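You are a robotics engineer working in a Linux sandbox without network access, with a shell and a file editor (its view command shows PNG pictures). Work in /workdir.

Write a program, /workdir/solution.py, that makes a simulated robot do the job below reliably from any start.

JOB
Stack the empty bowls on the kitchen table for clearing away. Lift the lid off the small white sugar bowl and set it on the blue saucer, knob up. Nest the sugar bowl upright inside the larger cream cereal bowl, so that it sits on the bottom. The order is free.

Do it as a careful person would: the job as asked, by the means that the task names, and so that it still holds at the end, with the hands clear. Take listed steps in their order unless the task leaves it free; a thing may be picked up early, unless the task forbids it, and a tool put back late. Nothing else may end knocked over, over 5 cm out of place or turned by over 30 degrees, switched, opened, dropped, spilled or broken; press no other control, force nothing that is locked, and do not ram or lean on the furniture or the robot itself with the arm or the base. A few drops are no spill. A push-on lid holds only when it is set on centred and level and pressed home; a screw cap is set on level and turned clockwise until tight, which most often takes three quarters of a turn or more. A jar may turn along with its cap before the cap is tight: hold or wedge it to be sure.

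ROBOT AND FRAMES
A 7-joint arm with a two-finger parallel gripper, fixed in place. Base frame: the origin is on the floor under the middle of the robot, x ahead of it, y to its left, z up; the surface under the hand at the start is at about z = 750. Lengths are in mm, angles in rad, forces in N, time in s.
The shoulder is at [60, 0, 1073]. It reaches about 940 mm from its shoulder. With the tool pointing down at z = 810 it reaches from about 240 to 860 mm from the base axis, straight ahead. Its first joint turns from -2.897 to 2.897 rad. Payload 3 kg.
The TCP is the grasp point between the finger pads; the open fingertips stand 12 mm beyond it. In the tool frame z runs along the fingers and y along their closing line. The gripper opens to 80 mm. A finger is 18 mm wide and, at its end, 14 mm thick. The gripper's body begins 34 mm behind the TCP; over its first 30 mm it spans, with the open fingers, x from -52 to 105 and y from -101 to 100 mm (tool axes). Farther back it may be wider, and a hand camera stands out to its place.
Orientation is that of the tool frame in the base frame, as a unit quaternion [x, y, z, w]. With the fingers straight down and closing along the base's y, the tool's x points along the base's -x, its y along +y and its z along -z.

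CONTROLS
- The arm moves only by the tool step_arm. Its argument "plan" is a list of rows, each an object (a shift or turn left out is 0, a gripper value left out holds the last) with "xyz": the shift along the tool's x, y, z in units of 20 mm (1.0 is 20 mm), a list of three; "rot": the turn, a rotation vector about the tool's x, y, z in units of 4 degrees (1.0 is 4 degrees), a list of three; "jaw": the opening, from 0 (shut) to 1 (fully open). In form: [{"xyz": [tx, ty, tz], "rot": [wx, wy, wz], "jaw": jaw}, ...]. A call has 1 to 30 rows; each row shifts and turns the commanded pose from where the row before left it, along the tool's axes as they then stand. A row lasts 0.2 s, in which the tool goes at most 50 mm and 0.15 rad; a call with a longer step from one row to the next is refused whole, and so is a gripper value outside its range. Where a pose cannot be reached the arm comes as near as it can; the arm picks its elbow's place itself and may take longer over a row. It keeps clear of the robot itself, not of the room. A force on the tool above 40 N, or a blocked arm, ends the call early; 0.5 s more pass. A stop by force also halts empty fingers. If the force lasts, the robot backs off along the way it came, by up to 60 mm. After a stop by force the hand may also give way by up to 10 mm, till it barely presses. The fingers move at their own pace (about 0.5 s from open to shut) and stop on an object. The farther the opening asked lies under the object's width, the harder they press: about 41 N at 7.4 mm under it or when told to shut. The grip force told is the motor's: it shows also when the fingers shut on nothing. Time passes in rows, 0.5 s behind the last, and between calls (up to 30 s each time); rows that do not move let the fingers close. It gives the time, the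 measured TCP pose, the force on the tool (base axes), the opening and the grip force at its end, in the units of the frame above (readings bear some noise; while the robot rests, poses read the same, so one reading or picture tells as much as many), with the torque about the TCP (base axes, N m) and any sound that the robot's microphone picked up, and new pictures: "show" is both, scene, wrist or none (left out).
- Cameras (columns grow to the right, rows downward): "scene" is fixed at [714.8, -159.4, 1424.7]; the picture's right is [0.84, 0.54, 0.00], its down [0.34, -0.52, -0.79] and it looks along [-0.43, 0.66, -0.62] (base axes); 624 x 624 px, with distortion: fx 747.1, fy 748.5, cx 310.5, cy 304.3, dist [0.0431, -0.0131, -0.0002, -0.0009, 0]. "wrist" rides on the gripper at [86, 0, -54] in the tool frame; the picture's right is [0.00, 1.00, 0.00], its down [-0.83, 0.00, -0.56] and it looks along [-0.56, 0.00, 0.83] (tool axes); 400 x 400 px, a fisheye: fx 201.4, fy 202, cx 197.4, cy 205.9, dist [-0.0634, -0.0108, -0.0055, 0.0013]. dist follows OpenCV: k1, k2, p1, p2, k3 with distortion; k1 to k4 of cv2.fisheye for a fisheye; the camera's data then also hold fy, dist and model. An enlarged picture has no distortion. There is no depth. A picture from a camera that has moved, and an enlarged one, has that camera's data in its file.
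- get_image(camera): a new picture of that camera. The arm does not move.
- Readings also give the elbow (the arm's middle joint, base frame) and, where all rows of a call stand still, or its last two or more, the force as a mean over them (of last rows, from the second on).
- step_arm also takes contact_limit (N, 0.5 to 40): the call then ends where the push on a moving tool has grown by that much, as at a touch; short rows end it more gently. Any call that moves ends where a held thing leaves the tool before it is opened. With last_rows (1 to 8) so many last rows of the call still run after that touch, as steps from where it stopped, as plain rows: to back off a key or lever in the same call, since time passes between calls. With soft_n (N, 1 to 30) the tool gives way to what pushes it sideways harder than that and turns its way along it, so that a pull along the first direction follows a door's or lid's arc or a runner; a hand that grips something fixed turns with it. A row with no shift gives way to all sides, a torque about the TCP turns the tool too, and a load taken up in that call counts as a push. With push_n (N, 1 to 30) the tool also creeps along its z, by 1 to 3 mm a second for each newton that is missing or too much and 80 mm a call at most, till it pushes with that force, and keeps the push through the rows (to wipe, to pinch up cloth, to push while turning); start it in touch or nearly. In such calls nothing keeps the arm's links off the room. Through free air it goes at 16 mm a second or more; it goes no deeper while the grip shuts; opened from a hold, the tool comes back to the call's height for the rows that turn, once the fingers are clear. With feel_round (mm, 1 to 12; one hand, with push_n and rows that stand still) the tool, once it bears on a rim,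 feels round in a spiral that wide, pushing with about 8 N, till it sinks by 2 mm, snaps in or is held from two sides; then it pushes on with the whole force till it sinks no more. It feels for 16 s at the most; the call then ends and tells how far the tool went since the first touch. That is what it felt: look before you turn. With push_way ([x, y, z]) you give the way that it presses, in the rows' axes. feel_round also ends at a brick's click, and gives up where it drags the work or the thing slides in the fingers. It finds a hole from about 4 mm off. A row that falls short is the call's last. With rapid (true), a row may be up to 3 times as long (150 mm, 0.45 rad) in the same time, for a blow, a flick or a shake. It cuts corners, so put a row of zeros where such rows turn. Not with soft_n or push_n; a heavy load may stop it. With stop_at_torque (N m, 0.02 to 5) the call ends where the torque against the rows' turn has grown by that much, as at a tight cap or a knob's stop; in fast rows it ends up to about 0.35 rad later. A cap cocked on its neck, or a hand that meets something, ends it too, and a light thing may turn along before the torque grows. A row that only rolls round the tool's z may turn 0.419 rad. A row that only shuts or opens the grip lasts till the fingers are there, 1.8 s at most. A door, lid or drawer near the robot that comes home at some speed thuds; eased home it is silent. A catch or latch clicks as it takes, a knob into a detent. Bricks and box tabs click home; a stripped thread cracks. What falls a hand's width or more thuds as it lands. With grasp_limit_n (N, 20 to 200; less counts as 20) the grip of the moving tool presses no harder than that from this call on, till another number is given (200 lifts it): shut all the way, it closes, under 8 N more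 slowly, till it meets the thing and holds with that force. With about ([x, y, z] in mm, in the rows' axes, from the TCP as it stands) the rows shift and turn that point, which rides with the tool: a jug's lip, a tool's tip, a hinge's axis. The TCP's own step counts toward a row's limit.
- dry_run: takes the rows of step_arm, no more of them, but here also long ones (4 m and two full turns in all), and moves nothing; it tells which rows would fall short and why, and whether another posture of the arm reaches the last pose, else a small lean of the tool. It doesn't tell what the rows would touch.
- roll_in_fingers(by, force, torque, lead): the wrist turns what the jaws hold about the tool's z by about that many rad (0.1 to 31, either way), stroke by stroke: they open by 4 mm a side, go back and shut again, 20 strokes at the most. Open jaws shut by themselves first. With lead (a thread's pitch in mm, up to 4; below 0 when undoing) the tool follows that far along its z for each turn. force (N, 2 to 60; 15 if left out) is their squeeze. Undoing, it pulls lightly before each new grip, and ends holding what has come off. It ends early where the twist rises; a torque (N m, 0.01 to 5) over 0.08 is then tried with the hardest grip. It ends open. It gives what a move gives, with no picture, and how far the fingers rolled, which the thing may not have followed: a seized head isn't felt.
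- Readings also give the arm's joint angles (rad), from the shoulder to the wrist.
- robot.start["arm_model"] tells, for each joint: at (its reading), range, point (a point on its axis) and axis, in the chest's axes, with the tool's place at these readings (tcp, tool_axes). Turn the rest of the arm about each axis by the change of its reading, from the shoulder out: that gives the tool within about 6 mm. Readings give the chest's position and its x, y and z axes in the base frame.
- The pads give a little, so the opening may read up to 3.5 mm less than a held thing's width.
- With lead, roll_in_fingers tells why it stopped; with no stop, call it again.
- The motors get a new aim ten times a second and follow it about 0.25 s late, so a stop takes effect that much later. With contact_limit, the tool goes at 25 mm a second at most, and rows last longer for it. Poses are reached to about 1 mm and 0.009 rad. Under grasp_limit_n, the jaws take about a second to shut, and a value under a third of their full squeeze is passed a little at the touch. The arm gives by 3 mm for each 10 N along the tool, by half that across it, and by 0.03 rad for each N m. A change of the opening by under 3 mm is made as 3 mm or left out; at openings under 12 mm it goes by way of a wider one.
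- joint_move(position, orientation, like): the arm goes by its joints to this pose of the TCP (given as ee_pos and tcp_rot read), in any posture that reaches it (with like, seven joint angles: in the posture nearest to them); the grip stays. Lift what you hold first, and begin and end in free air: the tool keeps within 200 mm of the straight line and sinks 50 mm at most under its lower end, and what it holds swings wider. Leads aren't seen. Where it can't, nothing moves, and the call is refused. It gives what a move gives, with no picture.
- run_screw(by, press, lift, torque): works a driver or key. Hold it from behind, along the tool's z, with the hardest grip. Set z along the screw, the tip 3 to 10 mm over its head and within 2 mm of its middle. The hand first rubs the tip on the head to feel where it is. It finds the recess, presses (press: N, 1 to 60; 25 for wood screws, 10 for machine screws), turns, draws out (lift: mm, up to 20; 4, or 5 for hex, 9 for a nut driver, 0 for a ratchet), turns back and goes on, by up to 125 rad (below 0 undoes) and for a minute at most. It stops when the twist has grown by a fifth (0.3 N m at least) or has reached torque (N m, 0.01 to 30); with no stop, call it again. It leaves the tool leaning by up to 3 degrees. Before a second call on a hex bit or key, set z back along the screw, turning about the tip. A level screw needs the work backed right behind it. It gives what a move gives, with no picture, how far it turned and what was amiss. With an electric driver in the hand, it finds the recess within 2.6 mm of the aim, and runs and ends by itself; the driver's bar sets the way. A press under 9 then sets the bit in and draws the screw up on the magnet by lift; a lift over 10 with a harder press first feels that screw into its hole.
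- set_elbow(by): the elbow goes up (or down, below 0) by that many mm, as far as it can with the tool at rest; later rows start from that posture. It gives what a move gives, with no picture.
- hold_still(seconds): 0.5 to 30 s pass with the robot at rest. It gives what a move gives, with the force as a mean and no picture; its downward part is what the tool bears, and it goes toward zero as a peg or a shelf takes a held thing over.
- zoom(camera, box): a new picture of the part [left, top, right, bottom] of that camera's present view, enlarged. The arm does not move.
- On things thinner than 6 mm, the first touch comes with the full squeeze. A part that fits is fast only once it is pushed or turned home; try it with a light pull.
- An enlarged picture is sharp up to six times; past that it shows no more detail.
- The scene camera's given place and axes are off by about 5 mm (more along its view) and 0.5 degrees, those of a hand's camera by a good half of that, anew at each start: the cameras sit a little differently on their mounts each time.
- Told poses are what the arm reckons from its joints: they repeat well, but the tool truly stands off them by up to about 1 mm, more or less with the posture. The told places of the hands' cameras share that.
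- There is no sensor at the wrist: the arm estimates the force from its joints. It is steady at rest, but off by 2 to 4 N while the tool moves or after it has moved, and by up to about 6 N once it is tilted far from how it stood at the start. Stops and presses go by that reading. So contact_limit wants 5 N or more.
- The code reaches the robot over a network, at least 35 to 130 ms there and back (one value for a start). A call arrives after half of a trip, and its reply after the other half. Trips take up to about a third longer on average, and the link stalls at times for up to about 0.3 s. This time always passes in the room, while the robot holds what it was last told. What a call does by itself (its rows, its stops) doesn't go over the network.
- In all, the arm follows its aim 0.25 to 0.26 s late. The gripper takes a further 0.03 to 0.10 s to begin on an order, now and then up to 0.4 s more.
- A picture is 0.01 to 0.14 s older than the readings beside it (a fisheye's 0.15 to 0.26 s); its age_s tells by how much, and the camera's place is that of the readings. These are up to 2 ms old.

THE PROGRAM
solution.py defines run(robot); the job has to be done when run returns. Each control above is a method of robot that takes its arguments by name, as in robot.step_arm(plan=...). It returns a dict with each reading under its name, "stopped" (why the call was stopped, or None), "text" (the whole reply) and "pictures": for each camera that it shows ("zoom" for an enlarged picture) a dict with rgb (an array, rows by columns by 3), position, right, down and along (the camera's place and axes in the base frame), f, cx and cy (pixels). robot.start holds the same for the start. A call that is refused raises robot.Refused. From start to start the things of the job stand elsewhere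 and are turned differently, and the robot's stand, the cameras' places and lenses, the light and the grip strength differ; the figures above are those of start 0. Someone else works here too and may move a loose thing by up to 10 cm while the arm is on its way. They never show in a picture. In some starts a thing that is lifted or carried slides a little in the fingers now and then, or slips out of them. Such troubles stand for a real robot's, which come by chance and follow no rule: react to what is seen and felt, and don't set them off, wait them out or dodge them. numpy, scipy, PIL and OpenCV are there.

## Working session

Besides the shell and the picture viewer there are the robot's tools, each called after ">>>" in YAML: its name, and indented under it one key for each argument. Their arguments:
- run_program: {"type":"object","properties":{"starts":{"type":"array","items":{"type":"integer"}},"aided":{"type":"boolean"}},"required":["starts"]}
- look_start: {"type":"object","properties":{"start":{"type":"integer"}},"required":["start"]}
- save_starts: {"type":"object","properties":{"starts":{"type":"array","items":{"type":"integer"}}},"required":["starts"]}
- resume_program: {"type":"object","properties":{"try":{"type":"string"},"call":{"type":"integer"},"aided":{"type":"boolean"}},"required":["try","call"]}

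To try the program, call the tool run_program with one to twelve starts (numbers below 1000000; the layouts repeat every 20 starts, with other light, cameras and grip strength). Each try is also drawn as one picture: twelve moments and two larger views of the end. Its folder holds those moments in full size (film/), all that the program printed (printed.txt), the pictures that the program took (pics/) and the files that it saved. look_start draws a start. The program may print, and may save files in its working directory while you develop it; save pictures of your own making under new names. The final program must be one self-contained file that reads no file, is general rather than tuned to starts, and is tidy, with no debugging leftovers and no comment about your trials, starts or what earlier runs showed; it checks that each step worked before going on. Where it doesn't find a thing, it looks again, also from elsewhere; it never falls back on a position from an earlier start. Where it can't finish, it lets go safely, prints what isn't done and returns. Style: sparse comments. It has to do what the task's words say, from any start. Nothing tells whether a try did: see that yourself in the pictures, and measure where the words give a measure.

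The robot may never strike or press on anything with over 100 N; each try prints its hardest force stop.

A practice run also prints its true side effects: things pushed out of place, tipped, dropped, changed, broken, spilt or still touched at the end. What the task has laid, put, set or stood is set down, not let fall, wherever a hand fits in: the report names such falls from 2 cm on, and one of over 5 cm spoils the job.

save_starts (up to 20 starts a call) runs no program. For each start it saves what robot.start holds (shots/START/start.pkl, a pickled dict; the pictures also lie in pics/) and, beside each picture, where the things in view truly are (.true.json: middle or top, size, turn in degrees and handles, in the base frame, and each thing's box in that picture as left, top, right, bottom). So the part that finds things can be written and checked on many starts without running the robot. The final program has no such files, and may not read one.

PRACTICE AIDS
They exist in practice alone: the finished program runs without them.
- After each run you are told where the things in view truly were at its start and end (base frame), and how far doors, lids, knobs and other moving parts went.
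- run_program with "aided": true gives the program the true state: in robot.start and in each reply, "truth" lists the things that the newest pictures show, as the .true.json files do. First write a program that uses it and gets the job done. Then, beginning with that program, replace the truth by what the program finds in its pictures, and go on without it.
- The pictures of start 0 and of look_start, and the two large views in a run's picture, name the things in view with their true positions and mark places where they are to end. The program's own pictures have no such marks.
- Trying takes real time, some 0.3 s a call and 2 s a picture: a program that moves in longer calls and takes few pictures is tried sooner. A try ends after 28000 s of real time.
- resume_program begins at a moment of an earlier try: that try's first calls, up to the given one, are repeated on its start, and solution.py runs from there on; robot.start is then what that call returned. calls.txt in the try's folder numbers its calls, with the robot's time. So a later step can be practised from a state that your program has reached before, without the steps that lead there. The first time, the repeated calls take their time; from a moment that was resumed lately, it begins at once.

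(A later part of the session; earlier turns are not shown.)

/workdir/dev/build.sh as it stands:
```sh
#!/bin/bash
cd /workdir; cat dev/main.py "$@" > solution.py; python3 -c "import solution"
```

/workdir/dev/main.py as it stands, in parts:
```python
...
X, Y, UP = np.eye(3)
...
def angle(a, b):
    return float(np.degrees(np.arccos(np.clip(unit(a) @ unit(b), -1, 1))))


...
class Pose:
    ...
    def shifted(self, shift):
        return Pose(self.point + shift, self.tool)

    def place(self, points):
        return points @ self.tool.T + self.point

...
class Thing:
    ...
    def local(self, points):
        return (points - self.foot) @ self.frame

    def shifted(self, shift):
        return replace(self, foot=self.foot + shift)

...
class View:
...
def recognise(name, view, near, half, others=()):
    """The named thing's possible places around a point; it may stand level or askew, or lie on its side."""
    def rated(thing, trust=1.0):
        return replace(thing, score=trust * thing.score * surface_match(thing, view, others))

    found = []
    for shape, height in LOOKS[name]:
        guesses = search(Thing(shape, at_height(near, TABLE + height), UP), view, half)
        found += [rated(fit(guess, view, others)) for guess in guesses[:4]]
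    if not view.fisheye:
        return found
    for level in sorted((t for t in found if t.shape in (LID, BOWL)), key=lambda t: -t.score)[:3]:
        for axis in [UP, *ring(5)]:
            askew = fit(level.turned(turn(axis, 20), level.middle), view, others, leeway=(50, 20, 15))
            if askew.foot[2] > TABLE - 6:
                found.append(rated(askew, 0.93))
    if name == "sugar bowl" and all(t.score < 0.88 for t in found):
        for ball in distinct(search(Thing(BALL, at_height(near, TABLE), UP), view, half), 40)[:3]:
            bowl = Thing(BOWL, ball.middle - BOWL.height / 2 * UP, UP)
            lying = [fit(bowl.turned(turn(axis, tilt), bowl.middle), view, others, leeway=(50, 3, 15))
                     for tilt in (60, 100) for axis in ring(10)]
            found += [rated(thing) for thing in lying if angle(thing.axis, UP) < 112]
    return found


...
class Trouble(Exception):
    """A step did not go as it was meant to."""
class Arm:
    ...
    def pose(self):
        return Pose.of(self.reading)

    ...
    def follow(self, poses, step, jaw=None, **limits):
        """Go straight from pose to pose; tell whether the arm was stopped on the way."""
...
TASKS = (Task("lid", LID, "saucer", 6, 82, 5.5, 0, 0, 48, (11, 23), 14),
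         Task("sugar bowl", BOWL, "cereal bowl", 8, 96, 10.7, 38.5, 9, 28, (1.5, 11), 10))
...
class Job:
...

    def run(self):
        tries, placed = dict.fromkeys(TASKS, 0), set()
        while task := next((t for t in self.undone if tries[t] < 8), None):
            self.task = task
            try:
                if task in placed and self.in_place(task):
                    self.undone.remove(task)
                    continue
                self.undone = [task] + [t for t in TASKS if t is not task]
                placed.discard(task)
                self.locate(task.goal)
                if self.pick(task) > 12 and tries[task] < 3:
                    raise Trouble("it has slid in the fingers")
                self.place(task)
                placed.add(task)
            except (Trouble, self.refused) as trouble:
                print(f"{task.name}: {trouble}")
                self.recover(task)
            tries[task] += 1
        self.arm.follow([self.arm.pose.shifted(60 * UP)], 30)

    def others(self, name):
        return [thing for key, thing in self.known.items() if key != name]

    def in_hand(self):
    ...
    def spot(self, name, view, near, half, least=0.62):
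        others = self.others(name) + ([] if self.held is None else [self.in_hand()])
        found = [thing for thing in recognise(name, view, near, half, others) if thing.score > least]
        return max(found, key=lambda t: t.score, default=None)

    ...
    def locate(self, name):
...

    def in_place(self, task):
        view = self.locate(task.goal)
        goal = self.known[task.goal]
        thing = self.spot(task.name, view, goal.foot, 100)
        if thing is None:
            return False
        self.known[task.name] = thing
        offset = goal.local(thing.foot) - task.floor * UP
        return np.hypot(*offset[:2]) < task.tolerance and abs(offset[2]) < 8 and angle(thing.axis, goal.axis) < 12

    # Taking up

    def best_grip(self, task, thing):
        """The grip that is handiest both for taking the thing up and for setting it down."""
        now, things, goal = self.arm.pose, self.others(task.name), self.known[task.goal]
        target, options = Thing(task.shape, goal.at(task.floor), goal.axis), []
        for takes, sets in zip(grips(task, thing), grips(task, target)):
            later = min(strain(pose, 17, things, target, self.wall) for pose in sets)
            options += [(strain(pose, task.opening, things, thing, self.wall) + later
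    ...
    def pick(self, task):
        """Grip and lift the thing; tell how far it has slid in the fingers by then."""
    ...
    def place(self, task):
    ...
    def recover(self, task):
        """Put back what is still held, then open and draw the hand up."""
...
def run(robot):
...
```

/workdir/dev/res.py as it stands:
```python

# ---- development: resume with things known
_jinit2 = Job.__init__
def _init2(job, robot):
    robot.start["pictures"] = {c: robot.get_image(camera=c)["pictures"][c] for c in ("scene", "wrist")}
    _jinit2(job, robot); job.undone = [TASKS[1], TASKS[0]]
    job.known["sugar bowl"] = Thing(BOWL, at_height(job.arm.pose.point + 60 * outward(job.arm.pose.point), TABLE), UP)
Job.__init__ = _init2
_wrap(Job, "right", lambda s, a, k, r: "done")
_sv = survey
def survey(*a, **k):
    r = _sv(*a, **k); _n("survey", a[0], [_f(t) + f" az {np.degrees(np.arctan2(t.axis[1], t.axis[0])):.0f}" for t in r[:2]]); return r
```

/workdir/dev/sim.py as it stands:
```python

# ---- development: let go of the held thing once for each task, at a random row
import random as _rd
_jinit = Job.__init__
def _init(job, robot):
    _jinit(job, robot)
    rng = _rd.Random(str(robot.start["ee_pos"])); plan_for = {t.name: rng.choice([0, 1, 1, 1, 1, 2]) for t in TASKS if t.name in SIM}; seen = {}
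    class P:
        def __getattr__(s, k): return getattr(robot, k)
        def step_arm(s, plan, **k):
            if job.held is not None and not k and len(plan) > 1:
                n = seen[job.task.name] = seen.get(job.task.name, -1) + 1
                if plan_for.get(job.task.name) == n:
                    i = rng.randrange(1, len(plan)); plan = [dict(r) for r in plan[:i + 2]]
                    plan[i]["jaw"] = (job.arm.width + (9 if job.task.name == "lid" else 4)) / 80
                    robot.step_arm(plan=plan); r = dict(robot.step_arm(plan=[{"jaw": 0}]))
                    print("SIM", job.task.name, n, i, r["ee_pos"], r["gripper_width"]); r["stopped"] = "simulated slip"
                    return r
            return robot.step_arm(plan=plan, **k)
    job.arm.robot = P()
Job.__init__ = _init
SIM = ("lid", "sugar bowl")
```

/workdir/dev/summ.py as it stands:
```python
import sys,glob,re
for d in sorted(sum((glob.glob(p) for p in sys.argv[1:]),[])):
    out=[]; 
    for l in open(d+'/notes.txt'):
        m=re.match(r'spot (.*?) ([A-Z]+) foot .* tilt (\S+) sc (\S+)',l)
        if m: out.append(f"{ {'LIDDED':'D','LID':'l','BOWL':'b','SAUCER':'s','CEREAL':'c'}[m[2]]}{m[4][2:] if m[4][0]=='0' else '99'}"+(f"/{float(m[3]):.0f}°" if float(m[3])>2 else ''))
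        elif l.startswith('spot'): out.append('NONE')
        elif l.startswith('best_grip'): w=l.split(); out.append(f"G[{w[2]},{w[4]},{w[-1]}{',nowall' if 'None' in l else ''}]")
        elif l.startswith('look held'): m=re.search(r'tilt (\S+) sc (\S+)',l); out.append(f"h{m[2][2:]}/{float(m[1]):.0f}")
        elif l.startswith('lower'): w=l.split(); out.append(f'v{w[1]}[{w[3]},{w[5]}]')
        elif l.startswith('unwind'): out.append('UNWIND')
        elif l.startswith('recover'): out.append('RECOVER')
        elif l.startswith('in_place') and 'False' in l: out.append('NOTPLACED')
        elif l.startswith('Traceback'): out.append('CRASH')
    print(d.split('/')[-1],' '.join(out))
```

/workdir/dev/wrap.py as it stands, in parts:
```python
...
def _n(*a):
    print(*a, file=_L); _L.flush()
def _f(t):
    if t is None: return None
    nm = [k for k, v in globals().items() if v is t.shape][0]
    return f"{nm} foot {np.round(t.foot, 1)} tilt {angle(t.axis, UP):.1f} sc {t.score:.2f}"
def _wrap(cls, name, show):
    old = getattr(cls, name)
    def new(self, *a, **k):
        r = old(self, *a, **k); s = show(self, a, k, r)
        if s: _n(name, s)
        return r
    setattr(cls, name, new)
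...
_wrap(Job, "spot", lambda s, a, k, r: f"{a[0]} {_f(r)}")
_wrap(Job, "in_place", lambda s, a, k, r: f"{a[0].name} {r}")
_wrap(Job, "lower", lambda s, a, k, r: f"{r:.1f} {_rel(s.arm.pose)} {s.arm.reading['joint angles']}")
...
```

>>> resume_program:
  try: "016_start1004"
  call: 90

```text
start 1004: the program ran to its end; ended at 531 s after 182 calls; force stops 0; side effects: none; picture: runs/023_start1004/film.png
truly, at the start (base frame, mm): sugar bowl lid middle [431.0, 686.0, 826.0], turned -15.0 degrees; saucer middle [365.0, 426.0, 760.0], turned 4.0 degrees; sugar bowl middle [431.0, 686.0, 782.0], turned -15.0 degrees; cereal bowl top [414.0, 115.0, 758.0], turned 46.0 degrees; bread roll middle [567.0, 528.0, 776.0]; tea towel middle [202.0, 586.0, 753.0], its own corners [[3.0, 549.0, 751.0], [8.0, 547.0, 753.0], [12.0, 552.0, 754.0], [15.0, 555.0, 756.0]], 26% lying open; bread tray middle [617.0, 482.0, 770.0], turned -45.0 degrees; bread roll middle [661.0, 433.0, 778.0]; cereal bowl middle [414.0, 115.0, 784.0], turned 46.0 degrees
truly, at the end (base frame, mm): sugar bowl lid middle [374.0, 455.0, 774.0], turned -36.0 degrees; saucer middle [374.0, 454.0, 760.0], turned -16.0 degrees; sugar bowl middle [417.0, 115.0, 790.0], turned -67.0 degrees; cereal bowl top [414.0, 115.0, 758.0], turned 46.0 degrees; tea towel middle [202.0, 586.0, 753.0], its own corners [[3.0, 549.0, 751.0], [8.0, 547.0, 753.0], [12.0, 552.0, 754.0], [15.0, 555.0, 756.0]], 26% lying open; bread roll middle [567.0, 528.0, 776.0]; cereal bowl middle [414.0, 115.0, 784.0], turned 46.0 degrees; bread tray middle [617.0, 482.0, 770.0], turned -45.0 degrees; bread roll middle [661.0, 433.0, 778.0]; teaspoon middle [580.0, 127.0, 757.0], turned 45.0 degrees
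sugar bowl: it lies on its side
sugar bowl: it lies on its side
sugar bowl: it lies on its side
sugar bowl: it lies on its side
sugar bowl: it is no longer where it was seen
sugar bowl: it is no longer where it was seen
sugar bowl: it lies on its side
Not done: the sugar bowl is not set on the bottom of the cereal bowl.
```

>>> resume_program:
  try: "016_start1006"
  call: 73

```text
start 1006: the program ran to its end; ended at 326 s after 102 calls; force stops 0; side effects: none; picture: runs/024_start1006/film.png
truly, at the start (base frame, mm): sugar bowl lid middle [431.0, 686.0, 826.0], turned -15.0 degrees; saucer middle [355.0, 460.0, 760.0], turned -43.0 degrees; sugar bowl middle [431.0, 686.0, 782.0], turned -15.0 degrees; cereal bowl top [339.0, 196.0, 758.0], turned -155.0 degrees; tea towel middle [202.0, 586.0, 753.0], its own corners [[3.0, 549.0, 751.0], [8.0, 547.0, 753.0], [12.0, 552.0, 754.0], [15.0, 555.0, 756.0]], 26% lying open
truly, at the end (base frame, mm): sugar bowl lid middle [355.0, 462.0, 774.0], turned -15.0 degrees; saucer middle [355.0, 460.0, 760.0], turned -43.0 degrees; sugar bowl middle [340.0, 199.0, 790.0], turned -54.0 degrees; cereal bowl top [339.0, 196.0, 758.0], turned -155.0 degrees; cereal bowl middle [339.0, 196.0, 784.0], turned -155.0 degrees; teaspoon middle [580.0, 127.0, 757.0], turned 45.0 degrees; bread roll middle [661.0, 433.0, 778.0]; bread roll middle [567.0, 528.0, 776.0]; bread tray middle [617.0, 482.0, 770.0], turned -45.0 degrees; tumbler middle [754.0, 260.0, 796.0], turned -45.0 degrees
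sugar bowl: it lies on its side
sugar bowl: it lies on its side
sugar bowl: it lies on its side
sugar bowl: it lies on its side
```

```bash
cd /workdir; for d in 023_start1004 024_start1006; do echo == $d; grep -E '^(spot sugar|survey|right|recover|best_grip)|w 0\.[0-9] ' runs/$d/notes.txt | cut -c1-150 | sed 's/sugar bowl //; s/stopped in row/STOP/' | head -62; done
```

```text
== 023_start1004
survey cereal bowl ['CEREAL foot [412.  117.4 749.5] tilt 0.0 sc 0.85 az 30', 'CEREAL foot [659.5 -61.5 749.9] tilt 0.0 sc 0.48 az -33']
spot None
survey ['BOWL foot [443.5 409.6 798.5] tilt 100.6 sc 0.30 az -10', 'BOWL foot [337.5 403.3 789.5] tilt 87.0 sc 0.18 az 14']
survey ['BOWL foot [445.2 413.6 799.9] tilt 102.8 sc 0.78 az -9', 'BOWL foot [370.9 455.5 783.6] tilt 77.3 sc 0.49 az -83']
spot BOWL foot [445.6 413.7 800.9] tilt 103.8 sc 0.88
spot BOWL foot [444.3 413.8 800.2] tilt 99.5 sc 0.88
survey ['BOWL foot [442.3 416.  797.7] tilt 96.2 sc 0.86 az -10', 'BOWL foot [373.5 456.1 787.4] tilt 82.6 sc 0.63 az -84']
follow [546. 398. 877.] twist 6 lean 0 err [ 0.8  0.3 -0.5] w 0.0 F [0.8, -1.2, -0.8] t 189.6 
follow [384. 426. 832.] twist 8 lean 0 err [-0.6  0.7 -0.4] w 0.0 F [3.0, -1.1, 0.0] t 199.2 
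follow [383. 427. 891.] twist 8 lean 0 err [-0.6 -1.1  0.4] w 0.0 F [1.3, -1.4, -1.7] t 200.2 
right done
spot BOWL foot [390.1 428.6 770.5] tilt 9.1 sc 0.87
spot BOWL foot [402. 401. 801.] tilt 98.2 sc 0.78
survey ['BOWL foot [371.4 423.2 803.6] tilt 110.2 sc 0.71 az 28', 'BOWL foot [313.2 400.4 789.8] tilt 86.7 sc 0.56 az 27']
recover done
spot BOWL foot [402.8 401.4 800.6] tilt 100.4 sc 0.78
survey ['BOWL foot [383.8 408.5 786.3] tilt 79.7 sc 0.71 az 59', 'BOWL foot [312.5 402.3 789.4] tilt 87.5 sc 0.56 az 24']
follow [432. 488. 877.] twist 0 lean 1 err [-0.4  0.5 -1. ] w 0.0 F [-0.6, 0.3, 0.6] t 245.2 
follow [359. 367. 832.] twist 1 lean 0 err [ 0.5  0.9 -0.4] w 0.0 F [1.9, 0.3, 0.9] t 254.8 
follow [359. 368. 891.] twist 1 lean 0 err [ 0.1 -0.2  0.3] w 0.0 F [-0.5, 0.3, -0.6] t 255.8 
right done
spot BOWL foot [340.2 371.  780.1] tilt 65.5 sc 0.88
survey ['BOWL foot [338.7 370.9 780.9] tilt 66.1 sc 0.90 az -119']
recover done
spot BOWL foot [340.3 370.2 781. ] tilt 66.2 sc 0.91
survey ['BOWL foot [338.9 370.7 781.1] tilt 66.2 sc 0.91 az -120', 'BOWL foot [390.9 419.4 796.7] tilt 98.4 sc 0.38 az -128']
follow [299. 300. 877.] twist 1 lean 0 err [-0.2 -0.1 -0.4] w 0.0 F [0.7, -0.1, 0.1] t 293.8 
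follow [359. 407. 832.] twist 1 lean 0 err [0.2 1.2 0.3] w 0.0 F [0.3, -0.3, 1.4] t 301.8 
follow [359. 408. 892.] twist 1 lean 0 err [-0.2 -0.1 -0.8] w 0.0 F [1.2, 1.1, -0.1] t 302.8 
right done
spot BOWL foot [366.8 393.8 798. ] tilt 100.9 sc 0.90
survey ['BOWL foot [333.1 405.2 804.3] tilt 109.6 sc 0.92 az 19']
recover done
spot BOWL foot [370.4 428.2 776.5] tilt 36.5 sc 0.88
best_grip twist 2 lean 20 wall (array([-0.66913061,  0.74314483,  0.        ]), np.float64(254.22684669029334)) strain 7.0
spot BOWL foot [421.1 445.3 778.7] tilt 66.2 sc 0.86
recover done
spot BOWL foot [363.8 429.1 773.4] tilt 28.2 sc 0.92
spot BOWL foot [359.3 432.2 778.7] tilt 34.5 sc 0.88
best_grip twist 2 lean 19 wall (array([-0.66913061,  0.74314483,  0.        ]), np.float64(254.22684669029334)) strain 6.5
spot None
recover done
spot BOWL foot [359.3 431.9 778.3] tilt 34.0 sc 0.88
best_grip twist 2 lean 18 wall (array([-0.66913061,  0.74314483,  0.        ]), np.float64(254.22684669029334)) strain 6.3
spot None
recover done
spot BOWL foot [328.7 413.5 794.4] tilt 98.1 sc 0.89
survey ['BOWL foot [345.1 392.2 798.9] tilt 102.2 sc 0.91 az 47']
follow [419. 472. 877.] twist 1 lean 1 err [-0.2  0.5 -1.3] w 0.0 F [0.3, 0.5, 0.5] t 380.4 
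follow [301. 345. 832.] twist 1 lean 0 err [ 2.7 -0.5  0.3] w 0.0 F [1.8, -0.3, 0.5] t 390.4 
follow [304. 344. 892.] twist 1 lean 0 err [-1.2 -0.5 -0.6] w 0.0 F [0.7, 1.1, -1.2] t 391.4 
right done
spot BOWL foot [284.8 356.2 774.9] tilt 60.1 sc 0.96
survey ['BOWL foot [286.  355.7 775.5] tilt 60.1 sc 0.91 az -163', 'BOWL foot [341.3 420.  800.3] tilt 105.5 sc 0.54 az 52']
recover done
spot BOWL foot [284.7 356.1 775.4] tilt 60.1 sc 0.94
survey ['BOWL foot [285.7 355.7 774.6] tilt 60.2 sc 0.90 az -163', 'BOWL foot [339.7 420.2 801.6] tilt 107.0 sc 0.52 az 50']
follow [214. 333. 877.] twist 5 lean 0 err [-0.4 -0.7 -0.4] w 0.0 F [0.5, -1.0, 0.4] t 430.5 
follow [323. 367. 832.] twist 6 lean 0 err [-0.1 -0.7  0.3] w 0.0 F [0.4, -0.1, -0.7] t 438.1 
follow [322. 366. 892.] twist 6 lean 0 err [ 0.3 -0.1 -0.5] w 0.0 F [0.1, -0.5, 0.0] t 439.1 
right done
spot BOWL foot [302.8 361.7 750.4] tilt 0.0 sc 0.88
== 024_start1006
survey cereal bowl ['CEREAL foot [344.7 191.8 749.9] tilt 0.0 sc 0.86 az 141', 'CEREAL foot [665.4 538.2 750. ] tilt 0.0 sc 0.45 az -89']
spot None
survey ['BOWL foot [450.2 589.6 791.8] tilt 90.0 sc 0.57 az 89', 'BOWL foot [1041.9   41.5  794.4] tilt 93.8 sc 0.40 az -92']
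spot BOWL foot [412.9 623.3 778.2] tilt 58.7 sc 0.87
spot BOWL foot [413.1 621.6 775.8] tilt 57.7 sc 0.92
survey ['BOWL foot [413.  620.2 776.7] tilt 59.6 sc 0.93 az -0']
follow [488. 620. 877.] twist 3 lean 0 err [-0.2  0.5  0.1] w 0.0 F [-1.4, -1.9, -0.6] t 171.0 
follow [375. 620. 832.] twist 5 lean 0 err [ 0.7 -0.4  0.3] w 0.0 F [1.9, -0.6, -1.8] t 178.7 
follow [375. 620. 892.] twist 5 lean 0 err [-1.2 -0.9 -1. ] w 0.0 F [0.8, -1.2, -2.3] t 179.7 
right done
spot BOWL foot [394.8 623.9 749.9] tilt 0.0 sc 0.92
spot BOWL foot [390.8 617.4 757.9] tilt 0.1 sc 0.88
best_grip twist 1 lean 17 wall (array([0.70710678, 0.70710678, 0.        ]), np.float64(916.5952748663723)) strain 5.9
spot BOWL foot [390.3 619.2 750.1] tilt 0.0 sc 0.85
best_grip twist 1 lean 17 wall (array([0.70710678, 0.70710678, 0.        ]), np.float64(916.5952748663723)) strain 5.9
spot BOWL foot [405.3 645.3 771. ] tilt 48.0 sc 0.84
recover done
spot BOWL foot [390.4 617.3 757.8] tilt 0.1 sc 0.87
best_grip twist 1 lean 17 wall (array([0.70710678, 0.70710678, 0.        ]), np.float64(918.6138127588815)) strain 5.9
spot BOWL foot [406.5 645.1 769.6] tilt 50.7 sc 0.84
recover done
spot BOWL foot [383.3 620.4 753.5] tilt 10.2 sc 0.87
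best_grip twist 4 lean 20 wall (array([0.70710678, 0.70710678, 0.        ]), np.float64(915.7955789211086)) strain 7.0
spot BOWL foot [387.9 584.3 802. ] tilt 105.7 sc 0.84
recover done
spot BOWL foot [385.4 620.  754.6] tilt 9.5 sc 0.87
best_grip twist 4 lean 19 wall (array([0.66913061, 0.74314483, 0.        ]), np.float64(924.1921906881528)) strain 6.8
spot BOWL foot [390.8 584.8 805.2] tilt 110.3 sc 0.86
recover done
spot BOWL foot [384.9 617.8 753. ] tilt 9.9 sc 0.86
best_grip twist 4 lean 20 wall (array([0.66913061, 0.74314483, 0.        ]), np.float64(922.5835016037355)) strain 7.0
spot BOWL foot [386.7 616.5 754.8] tilt 9.3 sc 0.83
spot BOWL foot [339.  198.2 758.3] tilt 0.0 sc 1.00
survey saucer ['SAUCER foot [358.4 453.3 749.7] tilt 0.0 sc 0.32 az -82', 'SAUCER foot [248.9 629.4 750.1] tilt 0.0 sc 0.25 az -102']
survey saucer ['SAUCER foot [353.  459.6 749.5] tilt 0.1 sc 0.50 az 44', 'SAUCER foot [116.9 543.  750.1] tilt 0.0 sc 0.24 az -130']
survey lid ['LIDDED foot [445.4 615.  749.9] tilt 0.0 sc 0.49 az -42', 'LID foot [358.2 451.5 755.8] tilt 0.1 sc 0.46 az 57']
best_grip twist 0 lean 0 wall (array([-0.70710678,  0.70710678,  0.        ]), np.float64(261.4820182088598)) strain 0.0
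spot BOWL foot [340.3 196.7 758.5] tilt 0.0 sc 1.00
```

```bash
cd /workdir && python3 - <<'E'
s=open('dev/main.py').read()
def rep(a,b,n=1):
    global s
    assert s.count(a)==n,(a,s.count(a))
    s=s.replace(a,b)
rep("found += [rated(thing) for thing in lying if","found += [rated(thing, 0.88) for thing in lying if")
rep("all(t.score < 0.88 for t in found)","all(t.score < 0.86 for t in found)")
a=s.index('    def run(self):'); b=s.index('    def others(self, name):')
s=s[:a]+'''    def run(self):
        """Set each thing down and check it; after any handling, both are checked anew."""
        tries, placed = dict.fromkeys(TASKS, 0), set()
        while task := next((t for t in self.undone if t in placed or tries[t] < 10), None):
            self.task = task
            try:
                if task in placed:
                    self.check(task)
                    self.undone.remove(task)
                    continue
                tries[task] += 1
                self.undone = [task] + [t for t in TASKS if t is not task]
                self.locate(task.goal)
                if self.pick(task) > 12 and tries[task] < 4:
                    raise Trouble("it has slid in the fingers")
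                self.place(task)
                placed.add(task)
            except (Trouble, self.refused) as trouble:
                print(f"{task.name}: {trouble}")
                placed.discard(task)
                self.recover(task)
        self.arm.follow([self.arm.pose.shifted(60 * UP)], 30)

'''+s[b:]
a=s.index('    def in_place(self, task):'); b=s.index('    # Taking up')
s=s[:a]+'''    def check(self, task):
        view = self.locate(task.goal)
        goal = self.known[task.goal]
        thing = self.spot(task.name, view, goal.foot, 100)
        if thing is None:
            raise Trouble(f"it is not seen on the {task.goal}")
        self.known[task.name] = thing
        offset = goal.local(thing.foot) - task.floor * UP
        if np.hypot(*offset[:2]) > task.tolerance or abs(offset[2]) > 8 or angle(thing.axis, goal.axis) > 12:
            raise Trouble(f"it does not sit in the middle of the {task.goal}")

'''+s[b:]
open('dev/main.py','w').write(s)
w=open('dev/wrap.py').read()
w=w.replace('''_wrap(Job, "in_place", lambda s, a, k, r: f"{a[0].name} {r}")''','''_wrap(Job, "check", lambda s, a, k, r: f"{a[0].name} ok")
_wrap(Job, "right", lambda s, a, k, r: "done")
_sv = survey
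def survey(*a, **k):
    r = _sv(*a, **k); _n("survey", a[0], [_f(t) + f" az {np.degrees(np.arctan2(t.axis[1], t.axis[0])):.0f}" for t in r[:2]]); return r''')
open('dev/wrap.py','w').write(w)
r=open('dev/res.py').read(); open('dev/res.py','w').write(r[:r.index('_wrap(Job, "right"')])
m=open('dev/sim.py').read().replace('SIM = ("lid", "sugar bowl")','SIM = ("sugar bowl",)').replace("rng.choice([0, 1, 1, 1, 1, 2])","1"); open('dev/sim.py','w').write(m)
m=open('dev/summ.py').read().replace("        elif l.startswith('unwind')","        elif l.startswith('right'): out.append('RIGHT')\n        elif l.startswith('unwind')"); open('dev/summ.py','w').write(m)
E
dev/build.sh dev/wrap.py dev/sim.py
```

```text
(no output)
```

>>> run_program:
  starts: [1008,1009,1010,1011,1012,1013,1014,1015,1016,1017,1018,1019]

```text
start 1008: the program ran to its end; ended at 110 s after 68 calls; force stops 0; side effects: none; picture: runs/025_start1008/film.png
truly, at the start (base frame, mm): sugar bowl lid middle [740.0, 280.0, 826.0], turned -60.0 degrees; saucer middle [428.0, 170.0, 760.0], turned -94.0 degrees; sugar bowl middle [740.0, 280.0, 782.0], turned -60.0 degrees; cereal bowl top [518.0, -23.0, 758.0], turned 168.0 degrees; cereal bowl middle [518.0, -23.0, 784.0], turned 168.0 degrees; teaspoon middle [450.0, -220.0, 757.0], turned 0.0 degrees; lid middle [800.0, -220.0, 960.0], turned -90.0 degrees
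truly, at the end (base frame, mm): sugar bowl lid middle [428.0, 170.0, 774.0], turned -59.0 degrees; saucer middle [428.0, 170.0, 760.0], turned -94.0 degrees; sugar bowl middle [520.0, -22.0, 790.0], turned -99.0 degrees; cereal bowl top [518.0, -23.0, 758.0], turned 168.0 degrees; cereal bowl middle [518.0, -23.0, 784.0], turned 168.0 degrees; tea towel middle [507.0, 372.0, 753.0], its own corners [[340.0, 486.0, 751.0], [342.0, 481.0, 753.0], [349.0, 482.0, 754.0], [353.0, 482.0, 756.0]], 26% lying open; bread roll middle [730.0, 67.0, 776.0]; bread tray middle [732.0, -1.0, 770.0], turned -91.0 degrees; bread roll middle [727.0, -67.0, 778.0]
SIM sugar bowl 1 8 [584.3, 190.4, 902.4] 0.0
sugar bowl: simulated slip

start 1009: the program ran to its end; ended at 337 s after 148 calls; force stops 0; side effects: none; picture: runs/025_start1009/film.png
truly, at the start (base frame, mm): sugar bowl lid middle [757.0, -360.0, 826.0], turned -105.0 degrees; saucer middle [530.0, -304.0, 760.0], turned -135.0 degrees; sugar bowl middle [757.0, -360.0, 782.0], turned -105.0 degrees; cereal bowl top [306.0, -235.0, 758.0], turned 32.0 degrees; cereal bowl middle [306.0, -235.0, 784.0], turned 32.0 degrees
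truly, at the end (base frame, mm): sugar bowl lid middle [520.0, -299.0, 774.0], turned -113.0 degrees; saucer middle [529.0, -303.0, 760.0], turned -135.0 degrees; sugar bowl middle [448.0, -243.0, 792.0], turned -115.0 degrees; cereal bowl top [306.0, -235.0, 758.0], turned 32.0 degrees; cereal bowl middle [306.0, -235.0, 784.0], turned 32.0 degrees; tea towel middle [657.0, -131.0, 753.0], its own corners [[619.0, 68.0, 751.0], [617.0, 63.0, 753.0], [623.0, 59.0, 754.0], [626.0, 56.0, 756.0]], 26% lying open; bread roll middle [599.0, -496.0, 776.0]; bread tray middle [553.0, -546.0, 770.0], turned -135.0 degrees; bread roll middle [503.0, -591.0, 778.0]; teaspoon middle [198.0, -509.0, 757.0], turned -45.0 degrees
SIM sugar bowl 1 14 [424.3, -288.4, 900.6] 0.0
sugar bowl: simulated slip
sugar bowl: it lies on its side
sugar bowl: it lies on its side
sugar bowl: it is no longer where it was seen
sugar bowl: it lies on its side
sugar bowl: it is no longer where it was seen
sugar bowl: it lies on its side
sugar bowl: it lies on its side
sugar bowl: it lies on its side
sugar bowl: it is no longer where it was seen
Not done: the sugar bowl is not set on the bottom of the cereal bowl.

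start 1010: the program ran to its end; ended at 135 s after 79 calls; force stops 0; side effects: none; picture: runs/025_start1010/film.png
truly, at the start (base frame, mm): sugar bowl lid middle [396.0, 721.0, 826.0], turned -15.0 degrees; saucer middle [339.0, 495.0, 760.0], turned -45.0 degrees; sugar bowl middle [396.0, 721.0, 782.0], turned -15.0 degrees; cereal bowl top [438.0, 309.0, 758.0], turned 74.0 degrees; tea towel middle [166.0, 621.0, 753.0], its own corners [[-32.0, 584.0, 751.0], [-28.0, 582.0, 753.0], [-24.0, 587.0, 754.0], [-20.0, 591.0, 756.0]], 26% lying open; cereal bowl middle [438.0, 309.0, 784.0], turned 74.0 degrees
truly, at the end (base frame, mm): sugar bowl lid middle [340.0, 496.0, 774.0], turned -15.0 degrees; saucer middle [339.0, 495.0, 760.0], turned -45.0 degrees; sugar bowl middle [437.0, 310.0, 790.0], turned 12.0 degrees; cereal bowl middle [438.0, 309.0, 784.0], turned 74.0 degrees; tea towel middle [166.0, 621.0, 753.0], its own corners [[-32.0, 584.0, 751.0], [-28.0, 582.0, 753.0], [-24.0, 587.0, 754.0], [-20.0, 591.0, 756.0]], 26% lying open; bread roll middle [532.0, 564.0, 776.0]; bread tray middle [581.0, 518.0, 770.0], turned -45.0 degrees; bread roll middle [626.0, 468.0, 778.0]; teaspoon middle [544.0, 163.0, 757.0], turned 45.0 degrees
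sugar bowl: stopped in row 5: the held thing left the tool; the commanded pose is now the measured one
SIM sugar bowl 1 1 [417.2, 723.0, 840.0] 0.0
sugar bowl: simulated slip

start 1011: the program ran to its end; ended at 117 s after 66 calls; force stops 0; side effects: none; picture: runs/025_start1011/film.png
truly, at the start (base frame, mm): sugar bowl lid middle [790.0, 230.0, 826.0], turned -60.0 degrees; saucer middle [501.0, 81.0, 760.0], turned 88.0 degrees; sugar bowl middle [790.0, 230.0, 782.0], turned -60.0 degrees; cereal bowl top [367.0, -120.0, 758.0], turned 71.0 degrees; teaspoon middle [500.0, -270.0, 757.0], turned 0.0 degrees; cereal bowl middle [367.0, -120.0, 784.0], turned 71.0 degrees; lid middle [850.0, -270.0, 960.0], turned -90.0 degrees; tumbler middle [717.0, -300.0, 796.0], turned -90.0 degrees; dish cloth middle [468.0, -521.0, 751.0], its own corners [[312.0, -362.0, 751.0], [310.0, -665.0, 751.0], [614.0, -673.0, 751.0], [616.0, -371.0, 751.0]], 100% lying open
truly, at the end (base frame, mm): sugar bowl lid middle [506.0, 72.0, 774.0], turned -76.0 degrees; saucer middle [506.0, 81.0, 760.0], turned 85.0 degrees; sugar bowl middle [365.0, -115.0, 790.0], turned -146.0 degrees; cereal bowl top [367.0, -120.0, 758.0], turned 71.0 degrees; cereal bowl middle [367.0, -120.0, 784.0], turned 71.0 degrees; tea towel middle [557.0, 322.0, 753.0], its own corners [[390.0, 436.0, 751.0], [392.0, 431.0, 753.0], [399.0, 432.0, 754.0], [403.0, 432.0, 756.0]], 26% lying open; bread roll middle [774.0, 23.0, 776.0]; bread tray middle [777.0, -45.0, 770.0], turned -90.0 degrees; bread roll middle [773.0, -112.0, 778.0]; teaspoon middle [500.0, -270.0, 757.0], turned 0.0 degrees
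SIM sugar bowl 1 18 [464.3, -50.2, 899.0] 0.0
sugar bowl: simulated slip

start 1012: the program ran to its end; ended at 139 s after 72 calls; force stops 0; side effects: none; picture: runs/025_start1012/film.png
truly, at the start (base frame, mm): sugar bowl lid middle [431.0, 757.0, 826.0], turned -15.0 degrees; saucer middle [308.0, 474.0, 760.0], turned 54.0 degrees; sugar bowl middle [431.0, 757.0, 782.0], turned -15.0 degrees; cereal bowl top [401.0, 295.0, 758.0], turned 135.0 degrees; cereal bowl middle [401.0, 295.0, 784.0], turned 135.0 degrees; tea towel middle [202.0, 657.0, 753.0], its own corners [[3.0, 619.0, 751.0], [8.0, 617.0, 753.0], [12.0, 623.0, 754.0], [15.0, 626.0, 756.0]], 26% lying open; bread roll middle [567.0, 599.0, 776.0]
truly, at the end (base frame, mm): sugar bowl lid middle [318.0, 471.0, 774.0], turned -14.0 degrees; saucer middle [309.0, 474.0, 760.0], turned 53.0 degrees; sugar bowl middle [402.0, 298.0, 790.0], turned -23.0 degrees; cereal bowl middle [401.0, 295.0, 784.0], turned 135.0 degrees; tea towel middle [202.0, 657.0, 753.0], its own corners [[3.0, 619.0, 751.0], [8.0, 617.0, 753.0], [12.0, 623.0, 754.0], [15.0, 626.0, 756.0]], 26% lying open; bread roll middle [567.0, 599.0, 776.0]; bread tray middle [617.0, 553.0, 770.0], turned -45.0 degrees; teaspoon middle [580.0, 198.0, 757.0], turned 45.0 degrees
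SIM sugar bowl 1 15 [427.6, 390.0, 899.3] 0.0
sugar bowl: simulated slip

start 1013: the program ran to its end; ended at 125 s after 71 calls; force stops 0; side effects: none; picture: runs/025_start1013/film.png
truly, at the start (base frame, mm): sugar bowl lid middle [431.0, 757.0, 826.0], turned -15.0 degrees; saucer middle [375.0, 530.0, 760.0], turned -45.0 degrees; sugar bowl middle [431.0, 757.0, 782.0], turned -15.0 degrees; cereal bowl top [494.0, 358.0, 758.0], turned -61.0 degrees; cereal bowl middle [494.0, 358.0, 784.0], turned -61.0 degrees; bread roll middle [567.0, 599.0, 776.0]; tea towel middle [202.0, 657.0, 753.0], its own corners [[3.0, 619.0, 751.0], [8.0, 617.0, 753.0], [12.0, 623.0, 754.0], [15.0, 626.0, 756.0]], 26% lying open; bread tray middle [617.0, 553.0, 770.0], turned -45.0 degrees; teaspoon middle [580.0, 198.0, 757.0], turned 45.0 degrees; bread roll middle [661.0, 503.0, 778.0]
truly, at the end (base frame, mm): sugar bowl lid middle [377.0, 539.0, 774.0], turned -14.0 degrees; saucer middle [374.0, 530.0, 760.0], turned -45.0 degrees; sugar bowl middle [492.0, 358.0, 790.0], turned -37.0 degrees; cereal bowl middle [494.0, 358.0, 784.0], turned -61.0 degrees; tea towel middle [202.0, 657.0, 753.0], its own corners [[3.0, 619.0, 751.0], [8.0, 617.0, 753.0], [12.0, 623.0, 754.0], [15.0, 626.0, 756.0]], 26% lying open; bread roll middle [567.0, 599.0, 776.0]; bread tray middle [617.0, 553.0, 770.0], turned -45.0 degrees; bread roll middle [661.0, 503.0, 778.0]; teaspoon middle [580.0, 198.0, 757.0], turned 45.0 degrees
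SIM sugar bowl 1 7 [433.5, 572.3, 902.6] 0.0
sugar bowl: simulated slip

start 1014: the program ran to its end; ended at 209 s after 99 calls; force stops 0; side effects: none; picture: runs/025_start1014/film.png
truly, at the start (base frame, mm): sugar bowl lid middle [740.0, 180.0, 826.0], turned -60.0 degrees; saucer middle [422.0, 64.0, 760.0], turned -180.0 degrees; sugar bowl middle [740.0, 180.0, 782.0], turned -60.0 degrees; cereal bowl top [313.0, -144.0, 758.0], turned -164.0 degrees; bread roll middle [724.0, -27.0, 776.0]; cereal bowl middle [313.0, -144.0, 784.0], turned -164.0 degrees; tea towel middle [507.0, 272.0, 753.0], its own corners [[340.0, 386.0, 751.0], [342.0, 381.0, 753.0], [349.0, 382.0, 754.0], [353.0, 382.0, 756.0]], 26% lying open; bread tray middle [727.0, -95.0, 770.0], turned -90.0 degrees
truly, at the end (base frame, mm): sugar bowl lid middle [434.0, 57.0, 774.0], turned -63.0 degrees; saucer middle [425.0, 62.0, 760.0], turned -178.0 degrees; sugar bowl middle [316.0, -144.0, 790.0], turned -123.0 degrees; cereal bowl top [313.0, -144.0, 758.0], turned -164.0 degrees; tea towel middle [507.0, 272.0, 753.0], its own corners [[340.0, 386.0, 751.0], [342.0, 381.0, 753.0], [349.0, 382.0, 754.0], [353.0, 382.0, 756.0]], 26% lying open; cereal bowl middle [313.0, -144.0, 784.0], turned -164.0 degrees; bread roll middle [724.0, -27.0, 776.0]; bread tray middle [727.0, -95.0, 770.0], turned -90.0 degrees; bread roll middle [723.0, -162.0, 778.0]
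SIM sugar bowl 1 15 [454.6, -37.2, 901.7] 0.0
sugar bowl: simulated slip
sugar bowl: it lies on its side

start 1015: the program ran to its end; ended at 115 s after 68 calls; force stops 0; side effects: none; picture: runs/025_start1015/film.png
truly, at the start (base frame, mm): sugar bowl lid middle [396.0, 721.0, 826.0], turned -15.0 degrees; saucer middle [317.0, 444.0, 760.0], turned -143.0 degrees; sugar bowl middle [396.0, 721.0, 782.0], turned -15.0 degrees; cereal bowl top [381.0, 200.0, 758.0], turned 23.0 degrees; tea towel middle [166.0, 621.0, 753.0], its own corners [[-32.0, 584.0, 751.0], [-28.0, 582.0, 753.0], [-24.0, 587.0, 754.0], [-20.0, 591.0, 756.0]], 26% lying open; cereal bowl middle [381.0, 200.0, 784.0], turned 23.0 degrees
truly, at the end (base frame, mm): sugar bowl lid middle [316.0, 444.0, 774.0], turned -15.0 degrees; saucer middle [317.0, 444.0, 760.0], turned -143.0 degrees; sugar bowl middle [382.0, 201.0, 790.0], turned -60.0 degrees; cereal bowl top [381.0, 200.0, 758.0], turned 23.0 degrees; cereal bowl middle [381.0, 200.0, 784.0], turned 23.0 degrees; tea towel middle [166.0, 621.0, 753.0], its own corners [[-32.0, 584.0, 751.0], [-28.0, 582.0, 753.0], [-24.0, 587.0, 754.0], [-20.0, 591.0, 756.0]], 26% lying open; bread roll middle [532.0, 564.0, 776.0]; bread tray middle [581.0, 518.0, 770.0], turned -45.0 degrees; bread roll middle [626.0, 468.0, 778.0]; teaspoon middle [544.0, 163.0, 757.0], turned 45.0 degrees
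SIM sugar bowl 1 6 [380.9, 553.8, 901.4] 0.0
sugar bowl: simulated slip

start 1016: the program ran to its end; ended at 147 s after 80 calls; force stops 0; side effects: none; picture: runs/025_start1016/film.png
truly, at the start (base frame, mm): sugar bowl lid middle [466.0, 721.0, 826.0], turned -15.0 degrees; saucer middle [294.0, 342.0, 760.0], turned 132.0 degrees; sugar bowl middle [466.0, 721.0, 782.0], turned -15.0 degrees; cereal bowl top [429.0, 161.0, 758.0], turned -22.0 degrees; cereal bowl middle [429.0, 161.0, 784.0], turned -22.0 degrees; teaspoon middle [615.0, 163.0, 757.0], turned 45.0 degrees
truly, at the end (base frame, mm): sugar bowl lid middle [294.0, 343.0, 774.0], turned -15.0 degrees; saucer middle [294.0, 342.0, 760.0], turned 132.0 degrees; sugar bowl middle [438.0, 142.0, 790.0], turned 80.0 degrees; cereal bowl top [433.0, 142.0, 758.0], turned -26.0 degrees; cereal bowl middle [433.0, 142.0, 784.0], turned -26.0 degrees; tea towel middle [237.0, 621.0, 753.0], its own corners [[38.0, 584.0, 751.0], [43.0, 582.0, 753.0], [47.0, 587.0, 754.0], [50.0, 591.0, 756.0]], 26% lying open; bread roll middle [602.0, 564.0, 776.0]; teaspoon middle [615.0, 163.0, 757.0], turned 45.0 degrees
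SIM sugar bowl 1 23 [391.2, 220.2, 898.1] 0.0
sugar bowl: simulated slip

start 1017: the program ran to its end; ended at 141 s after 81 calls; force stops 0; side effects: none; picture: runs/025_start1017/film.png
truly, at the start (base frame, mm): sugar bowl lid middle [396.0, 792.0, 826.0], turned -15.0 degrees; saucer middle [407.0, 502.0, 760.0], turned 135.0 degrees; sugar bowl middle [396.0, 792.0, 782.0], turned -15.0 degrees; cereal bowl top [277.0, 342.0, 758.0], turned 138.0 degrees; cereal bowl middle [277.0, 342.0, 784.0], turned 138.0 degrees; teaspoon middle [544.0, 234.0, 757.0], turned 45.0 degrees; tumbler middle [719.0, 366.0, 796.0], turned -45.0 degrees; lid middle [792.0, 481.0, 960.0], turned -45.0 degrees; bread roll middle [626.0, 539.0, 778.0]; bread tray middle [581.0, 589.0, 770.0], turned -45.0 degrees; bread roll middle [531.0, 635.0, 776.0]; water bottle middle [792.0, 481.0, 856.0], turned -45.0 degrees
truly, at the end (base frame, mm): sugar bowl lid middle [406.0, 503.0, 774.0], turned -25.0 degrees; saucer middle [407.0, 502.0, 760.0], turned 135.0 degrees; sugar bowl middle [276.0, 331.0, 790.0], turned 22.0 degrees; cereal bowl top [275.0, 327.0, 758.0], turned 134.0 degrees; cereal bowl middle [275.0, 327.0, 784.0], turned 134.0 degrees; bread roll middle [531.0, 635.0, 776.0]; bread tray middle [581.0, 589.0, 770.0], turned -45.0 degrees; bread roll middle [626.0, 539.0, 778.0]; teaspoon middle [544.0, 234.0, 757.0], turned 45.0 degrees; tea towel middle [166.0, 692.0, 753.0], its own corners [[-33.0, 655.0, 751.0], [-28.0, 653.0, 753.0], [-24.0, 658.0, 754.0], [-21.0, 661.0, 756.0]], 26% lying open; tumbler middle [719.0, 366.0, 796.0], turned -45.0 degrees; lid middle [792.0, 481.0, 960.0], turned -45.0 degrees
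SIM sugar bowl 1 19 [264.4, 379.0, 901.8] 0.0
sugar bowl: simulated slip

start 1018: the program ran to its end; ended at 111 s after 68 calls; force stops 0; side effects: none; picture: runs/025_start1018/film.png
truly, at the start (base frame, mm): sugar bowl lid middle [431.0, 686.0, 826.0], turned -15.0 degrees; saucer middle [380.0, 422.0, 760.0], turned -43.0 degrees; sugar bowl middle [431.0, 686.0, 782.0], turned -15.0 degrees; cereal bowl top [359.0, 208.0, 758.0], turned 135.0 degrees; cereal bowl middle [359.0, 208.0, 784.0], turned 135.0 degrees; tea towel middle [202.0, 586.0, 753.0], its own corners [[3.0, 549.0, 751.0], [7.0, 547.0, 753.0], [11.0, 552.0, 754.0], [15.0, 555.0, 756.0]], 26% lying open
truly, at the end (base frame, mm): sugar bowl lid middle [381.0, 422.0, 774.0], turned -25.0 degrees; saucer middle [380.0, 422.0, 760.0], turned -43.0 degrees; sugar bowl middle [360.0, 211.0, 790.0], turned -35.0 degrees; cereal bowl top [359.0, 208.0, 758.0], turned 135.0 degrees; cereal bowl middle [359.0, 208.0, 784.0], turned 135.0 degrees; bread roll middle [567.0, 529.0, 776.0]; tea towel middle [202.0, 586.0, 753.0], its own corners [[3.0, 549.0, 751.0], [7.0, 547.0, 753.0], [11.0, 552.0, 754.0], [15.0, 555.0, 756.0]], 26% lying open; bread tray middle [616.0, 482.0, 770.0], turned -45.0 degrees; bread roll middle [661.0, 433.0, 778.0]; teaspoon middle [580.0, 128.0, 757.0], turned 45.0 degrees
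SIM sugar bowl 1 2 [422.3, 593.0, 884.5] 0.0
sugar bowl: simulated slip

start 1019: the program ran to its end; ended at 123 s after 70 calls; force stops 0; side effects: none; picture: runs/025_start1019/film.png
truly, at the start (base frame, mm): sugar bowl lid middle [431.0, 757.0, 826.0], turned -15.0 degrees; saucer middle [305.0, 457.0, 760.0], turned 33.0 degrees; sugar bowl middle [431.0, 757.0, 782.0], turned -15.0 degrees; cereal bowl top [425.0, 206.0, 758.0], turned 137.0 degrees; cereal bowl middle [425.0, 206.0, 784.0], turned 137.0 degrees; teaspoon middle [580.0, 198.0, 757.0], turned 45.0 degrees; bread roll middle [567.0, 599.0, 776.0]; bread roll middle [661.0, 503.0, 778.0]; bread tray middle [617.0, 553.0, 770.0], turned -45.0 degrees
truly, at the end (base frame, mm): sugar bowl lid middle [305.0, 457.0, 774.0], turned -15.0 degrees; saucer middle [305.0, 457.0, 760.0], turned 33.0 degrees; sugar bowl middle [425.0, 208.0, 790.0], turned 3.0 degrees; cereal bowl top [425.0, 206.0, 758.0], turned 136.0 degrees; cereal bowl middle [425.0, 206.0, 784.0], turned 136.0 degrees; tea towel middle [202.0, 657.0, 753.0], its own corners [[3.0, 619.0, 751.0], [8.0, 617.0, 753.0], [12.0, 623.0, 754.0], [15.0, 626.0, 756.0]], 26% lying open; bread roll middle [567.0, 599.0, 776.0]; teaspoon middle [580.0, 198.0, 757.0], turned 45.0 degrees; bread tray middle [617.0, 553.0, 770.0], turned -45.0 degrees
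SIM sugar bowl 1 19 [448.1, 315.1, 900.6] 0.0
sugar bowl: simulated slip
```

```bash
cd /workdir && python3 dev/summ.py 'runs/025*' | sed 's/.*v[-0-9.]*\[[0-9,]*\] s[0-9]* l[0-9]* \(c[0-9]* c[0-9]*\)/\1/' | cut -c1-330; n=$(grep -n 'simulated slip' runs/025_start1009/notes.txt | tail -1 | cut -d: -f1); sed -n "$n,\$p" runs/025_start1009/notes.txt | grep -E '^(look #|spot sugar|survey|right|recover|best_grip)' | cut -c1-120 | sed 's/ () mounts.*//' | head -36
```

```text
c99 c98 b94 G[3,9,3.3] b93 h94/2 RECOVER c95 b93 b94 G[4,9,3.4] b95 h92/1 h94/0 c97 h92/1 v-0.8[1,10] c93 b99 s99 l94
c96 c97 b92 G[3,9,3.3] b92 h88/1 RECOVER c98 b80/26° G[3,16,6.7] b63/102° RECOVER c99 b83/33° G[3,17,9.1] b75/103° RECOVER c99 b80/31° G[3,19,11.2] NONE RECOVER c99 b83/32° G[3,19,12.8] b73/101° RECOVER c98 b80/30° G[3,18,10.4] NONE RECOVER c99 b84/34° G[3,19,11.2] b65/84° RECOVER c99 b84/35° G[4,12,4.4] b79/65° RECOVER UNWIND c
c97 c95 b95 G[3,9,3.5] b93 RECOVER c94 b96 b98 G[4,11,4.0] b97 RECOVER c97 b96 G[4,11,4.0] b94 h89/0 h84/1 c96 h90/2 v1.2[7,11] c94 b98 s99 l92
c98 c98 b96 G[2,11,3.8] b94 h90/1 RECOVER c99 b89/31° G[37,15,12.4] b83/26° h87/25 h90/1 c94 h96/10 v4.0[5,21] c94 b99 s99 l94
c96 c99 b96 G[6,20,9.6] b93 h89/1 RECOVER c97 b67/110° G[2,20,9.7] b75/23° G[7,14,5.2] b80/25° h86/23 h94/0 c97 h94/2 v0.2[6,9] c99 b99 s99 l93
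c99 c93 b97 G[6,20,9.1] b95 h89/0 RECOVER c92 b81/29° G[6,15,5.4] b83/27° h86/27 h81/3 c97 h85/1 v-0.0[7,12] c90 b97 s99 l92
c94 c98 b94 G[1,17,5.9] b91 h90/1 RECOVER c99 b77/62° RIGHT b77/61° RECOVER c99 b75/60° RIGHT b83/19° G[8,29,10.5] b83/19° h77/19 h97/8 c96 h97/1 v-0.7[1,18] c93 b99 s99 l94
c99 c99 b95 G[3,9,3.5] b95 h92/1 RECOVER c99 b96 b97 G[2,11,3.8] b87 h83/2 h96/0 c97 h97/0 v-0.3[3,11] c98 b99 s99 l92
c99 c99 b95 G[5,15,5.4] b90 G[5,17,6.3] b92 h86/1 RECOVER UNWIND c99 b69/58° RIGHT b97 G[20,9,5.0] b99 h95/2 h93/0 c90 h93/0 v-0.3[5,10] c97 b98 s99 l93
c99 c99 b91 G[9,23,25.6] b94 G[9,26,25.0] b91 h88/2 RECOVER UNWIND c99 b77/60° RIGHT b93 G[4,9,3.4] b91 h91/0 h92/1 c94 h96/1 v-0.0[0,9] c95 b98 s99 l90
c93 c99 b98 G[13,9,4.4] b94 h96/1 RECOVER c99 b91 b97 G[1,15,5.1] b91 h91/2 h97/1 c91 h95/0 v-0.6[0,14] c90 b99 s99 l91
c99 c99 b96 G[6,20,9.1] b95 h86/1 RECOVER c99 b80 G[4,9,3.4] b96 h91/1 h93/0 c94 h93/0 v-0.3[4,9] c98 b99 s99 l92
recover done
look #16
look #17
spot sugar bowl BOWL foot [ 458.9 -255.3  758.3] tilt 26.4 sc 0.80
look #18
look #19
survey sugar bowl ['BOWL foot [ 461.6 -249.   762.3] tilt 29.1 sc 0.86 az 150']
best_grip twist 3 lean 16 wall (array([ 0.70710678, -0.70710678,  0.        ]), np.float64(916.6234793901525)) strain 6.
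look #20
spot sugar bowl BOWL foot [ 444.8 -212.6  801.1] tilt 101.7 sc 0.63
recover done
look #21
look #22
spot sugar bowl BOWL foot [ 459.9 -259.   762.4] tilt 33.1 sc 0.83
look #23
look #24
survey sugar bowl ['BOWL foot [ 464.5 -254.7  755.5] tilt 32.8 sc 0.91 az 135']
best_grip twist 3 lean 17 wall (array([ 0.70710678, -0.70710678,  0.        ]), np.float64(916.6234793901525)) strain 9.
look #25
spot sugar bowl BOWL foot [ 459.8 -231.4  797.3] tilt 103.2 sc 0.75
recover done
look #26
look #27
spot sugar bowl BOWL foot [ 459.7 -258.2  760.6] tilt 31.1 sc 0.80
look #28
look #29
survey sugar bowl ['BOWL foot [ 462.2 -250.   766.5] tilt 32.0 sc 0.86 az 148']
best_grip twist 3 lean 19 wall (array([ 0.70710678, -0.70710678,  0.        ]), np.float64(916.6234793901525)) strain 11
look #30
spot sugar bowl None
recover done
look #31
look #32
spot sugar bowl BOWL foot [ 460.2 -257.6  760.8] tilt 31.6 sc 0.83
look #33
look #34
```

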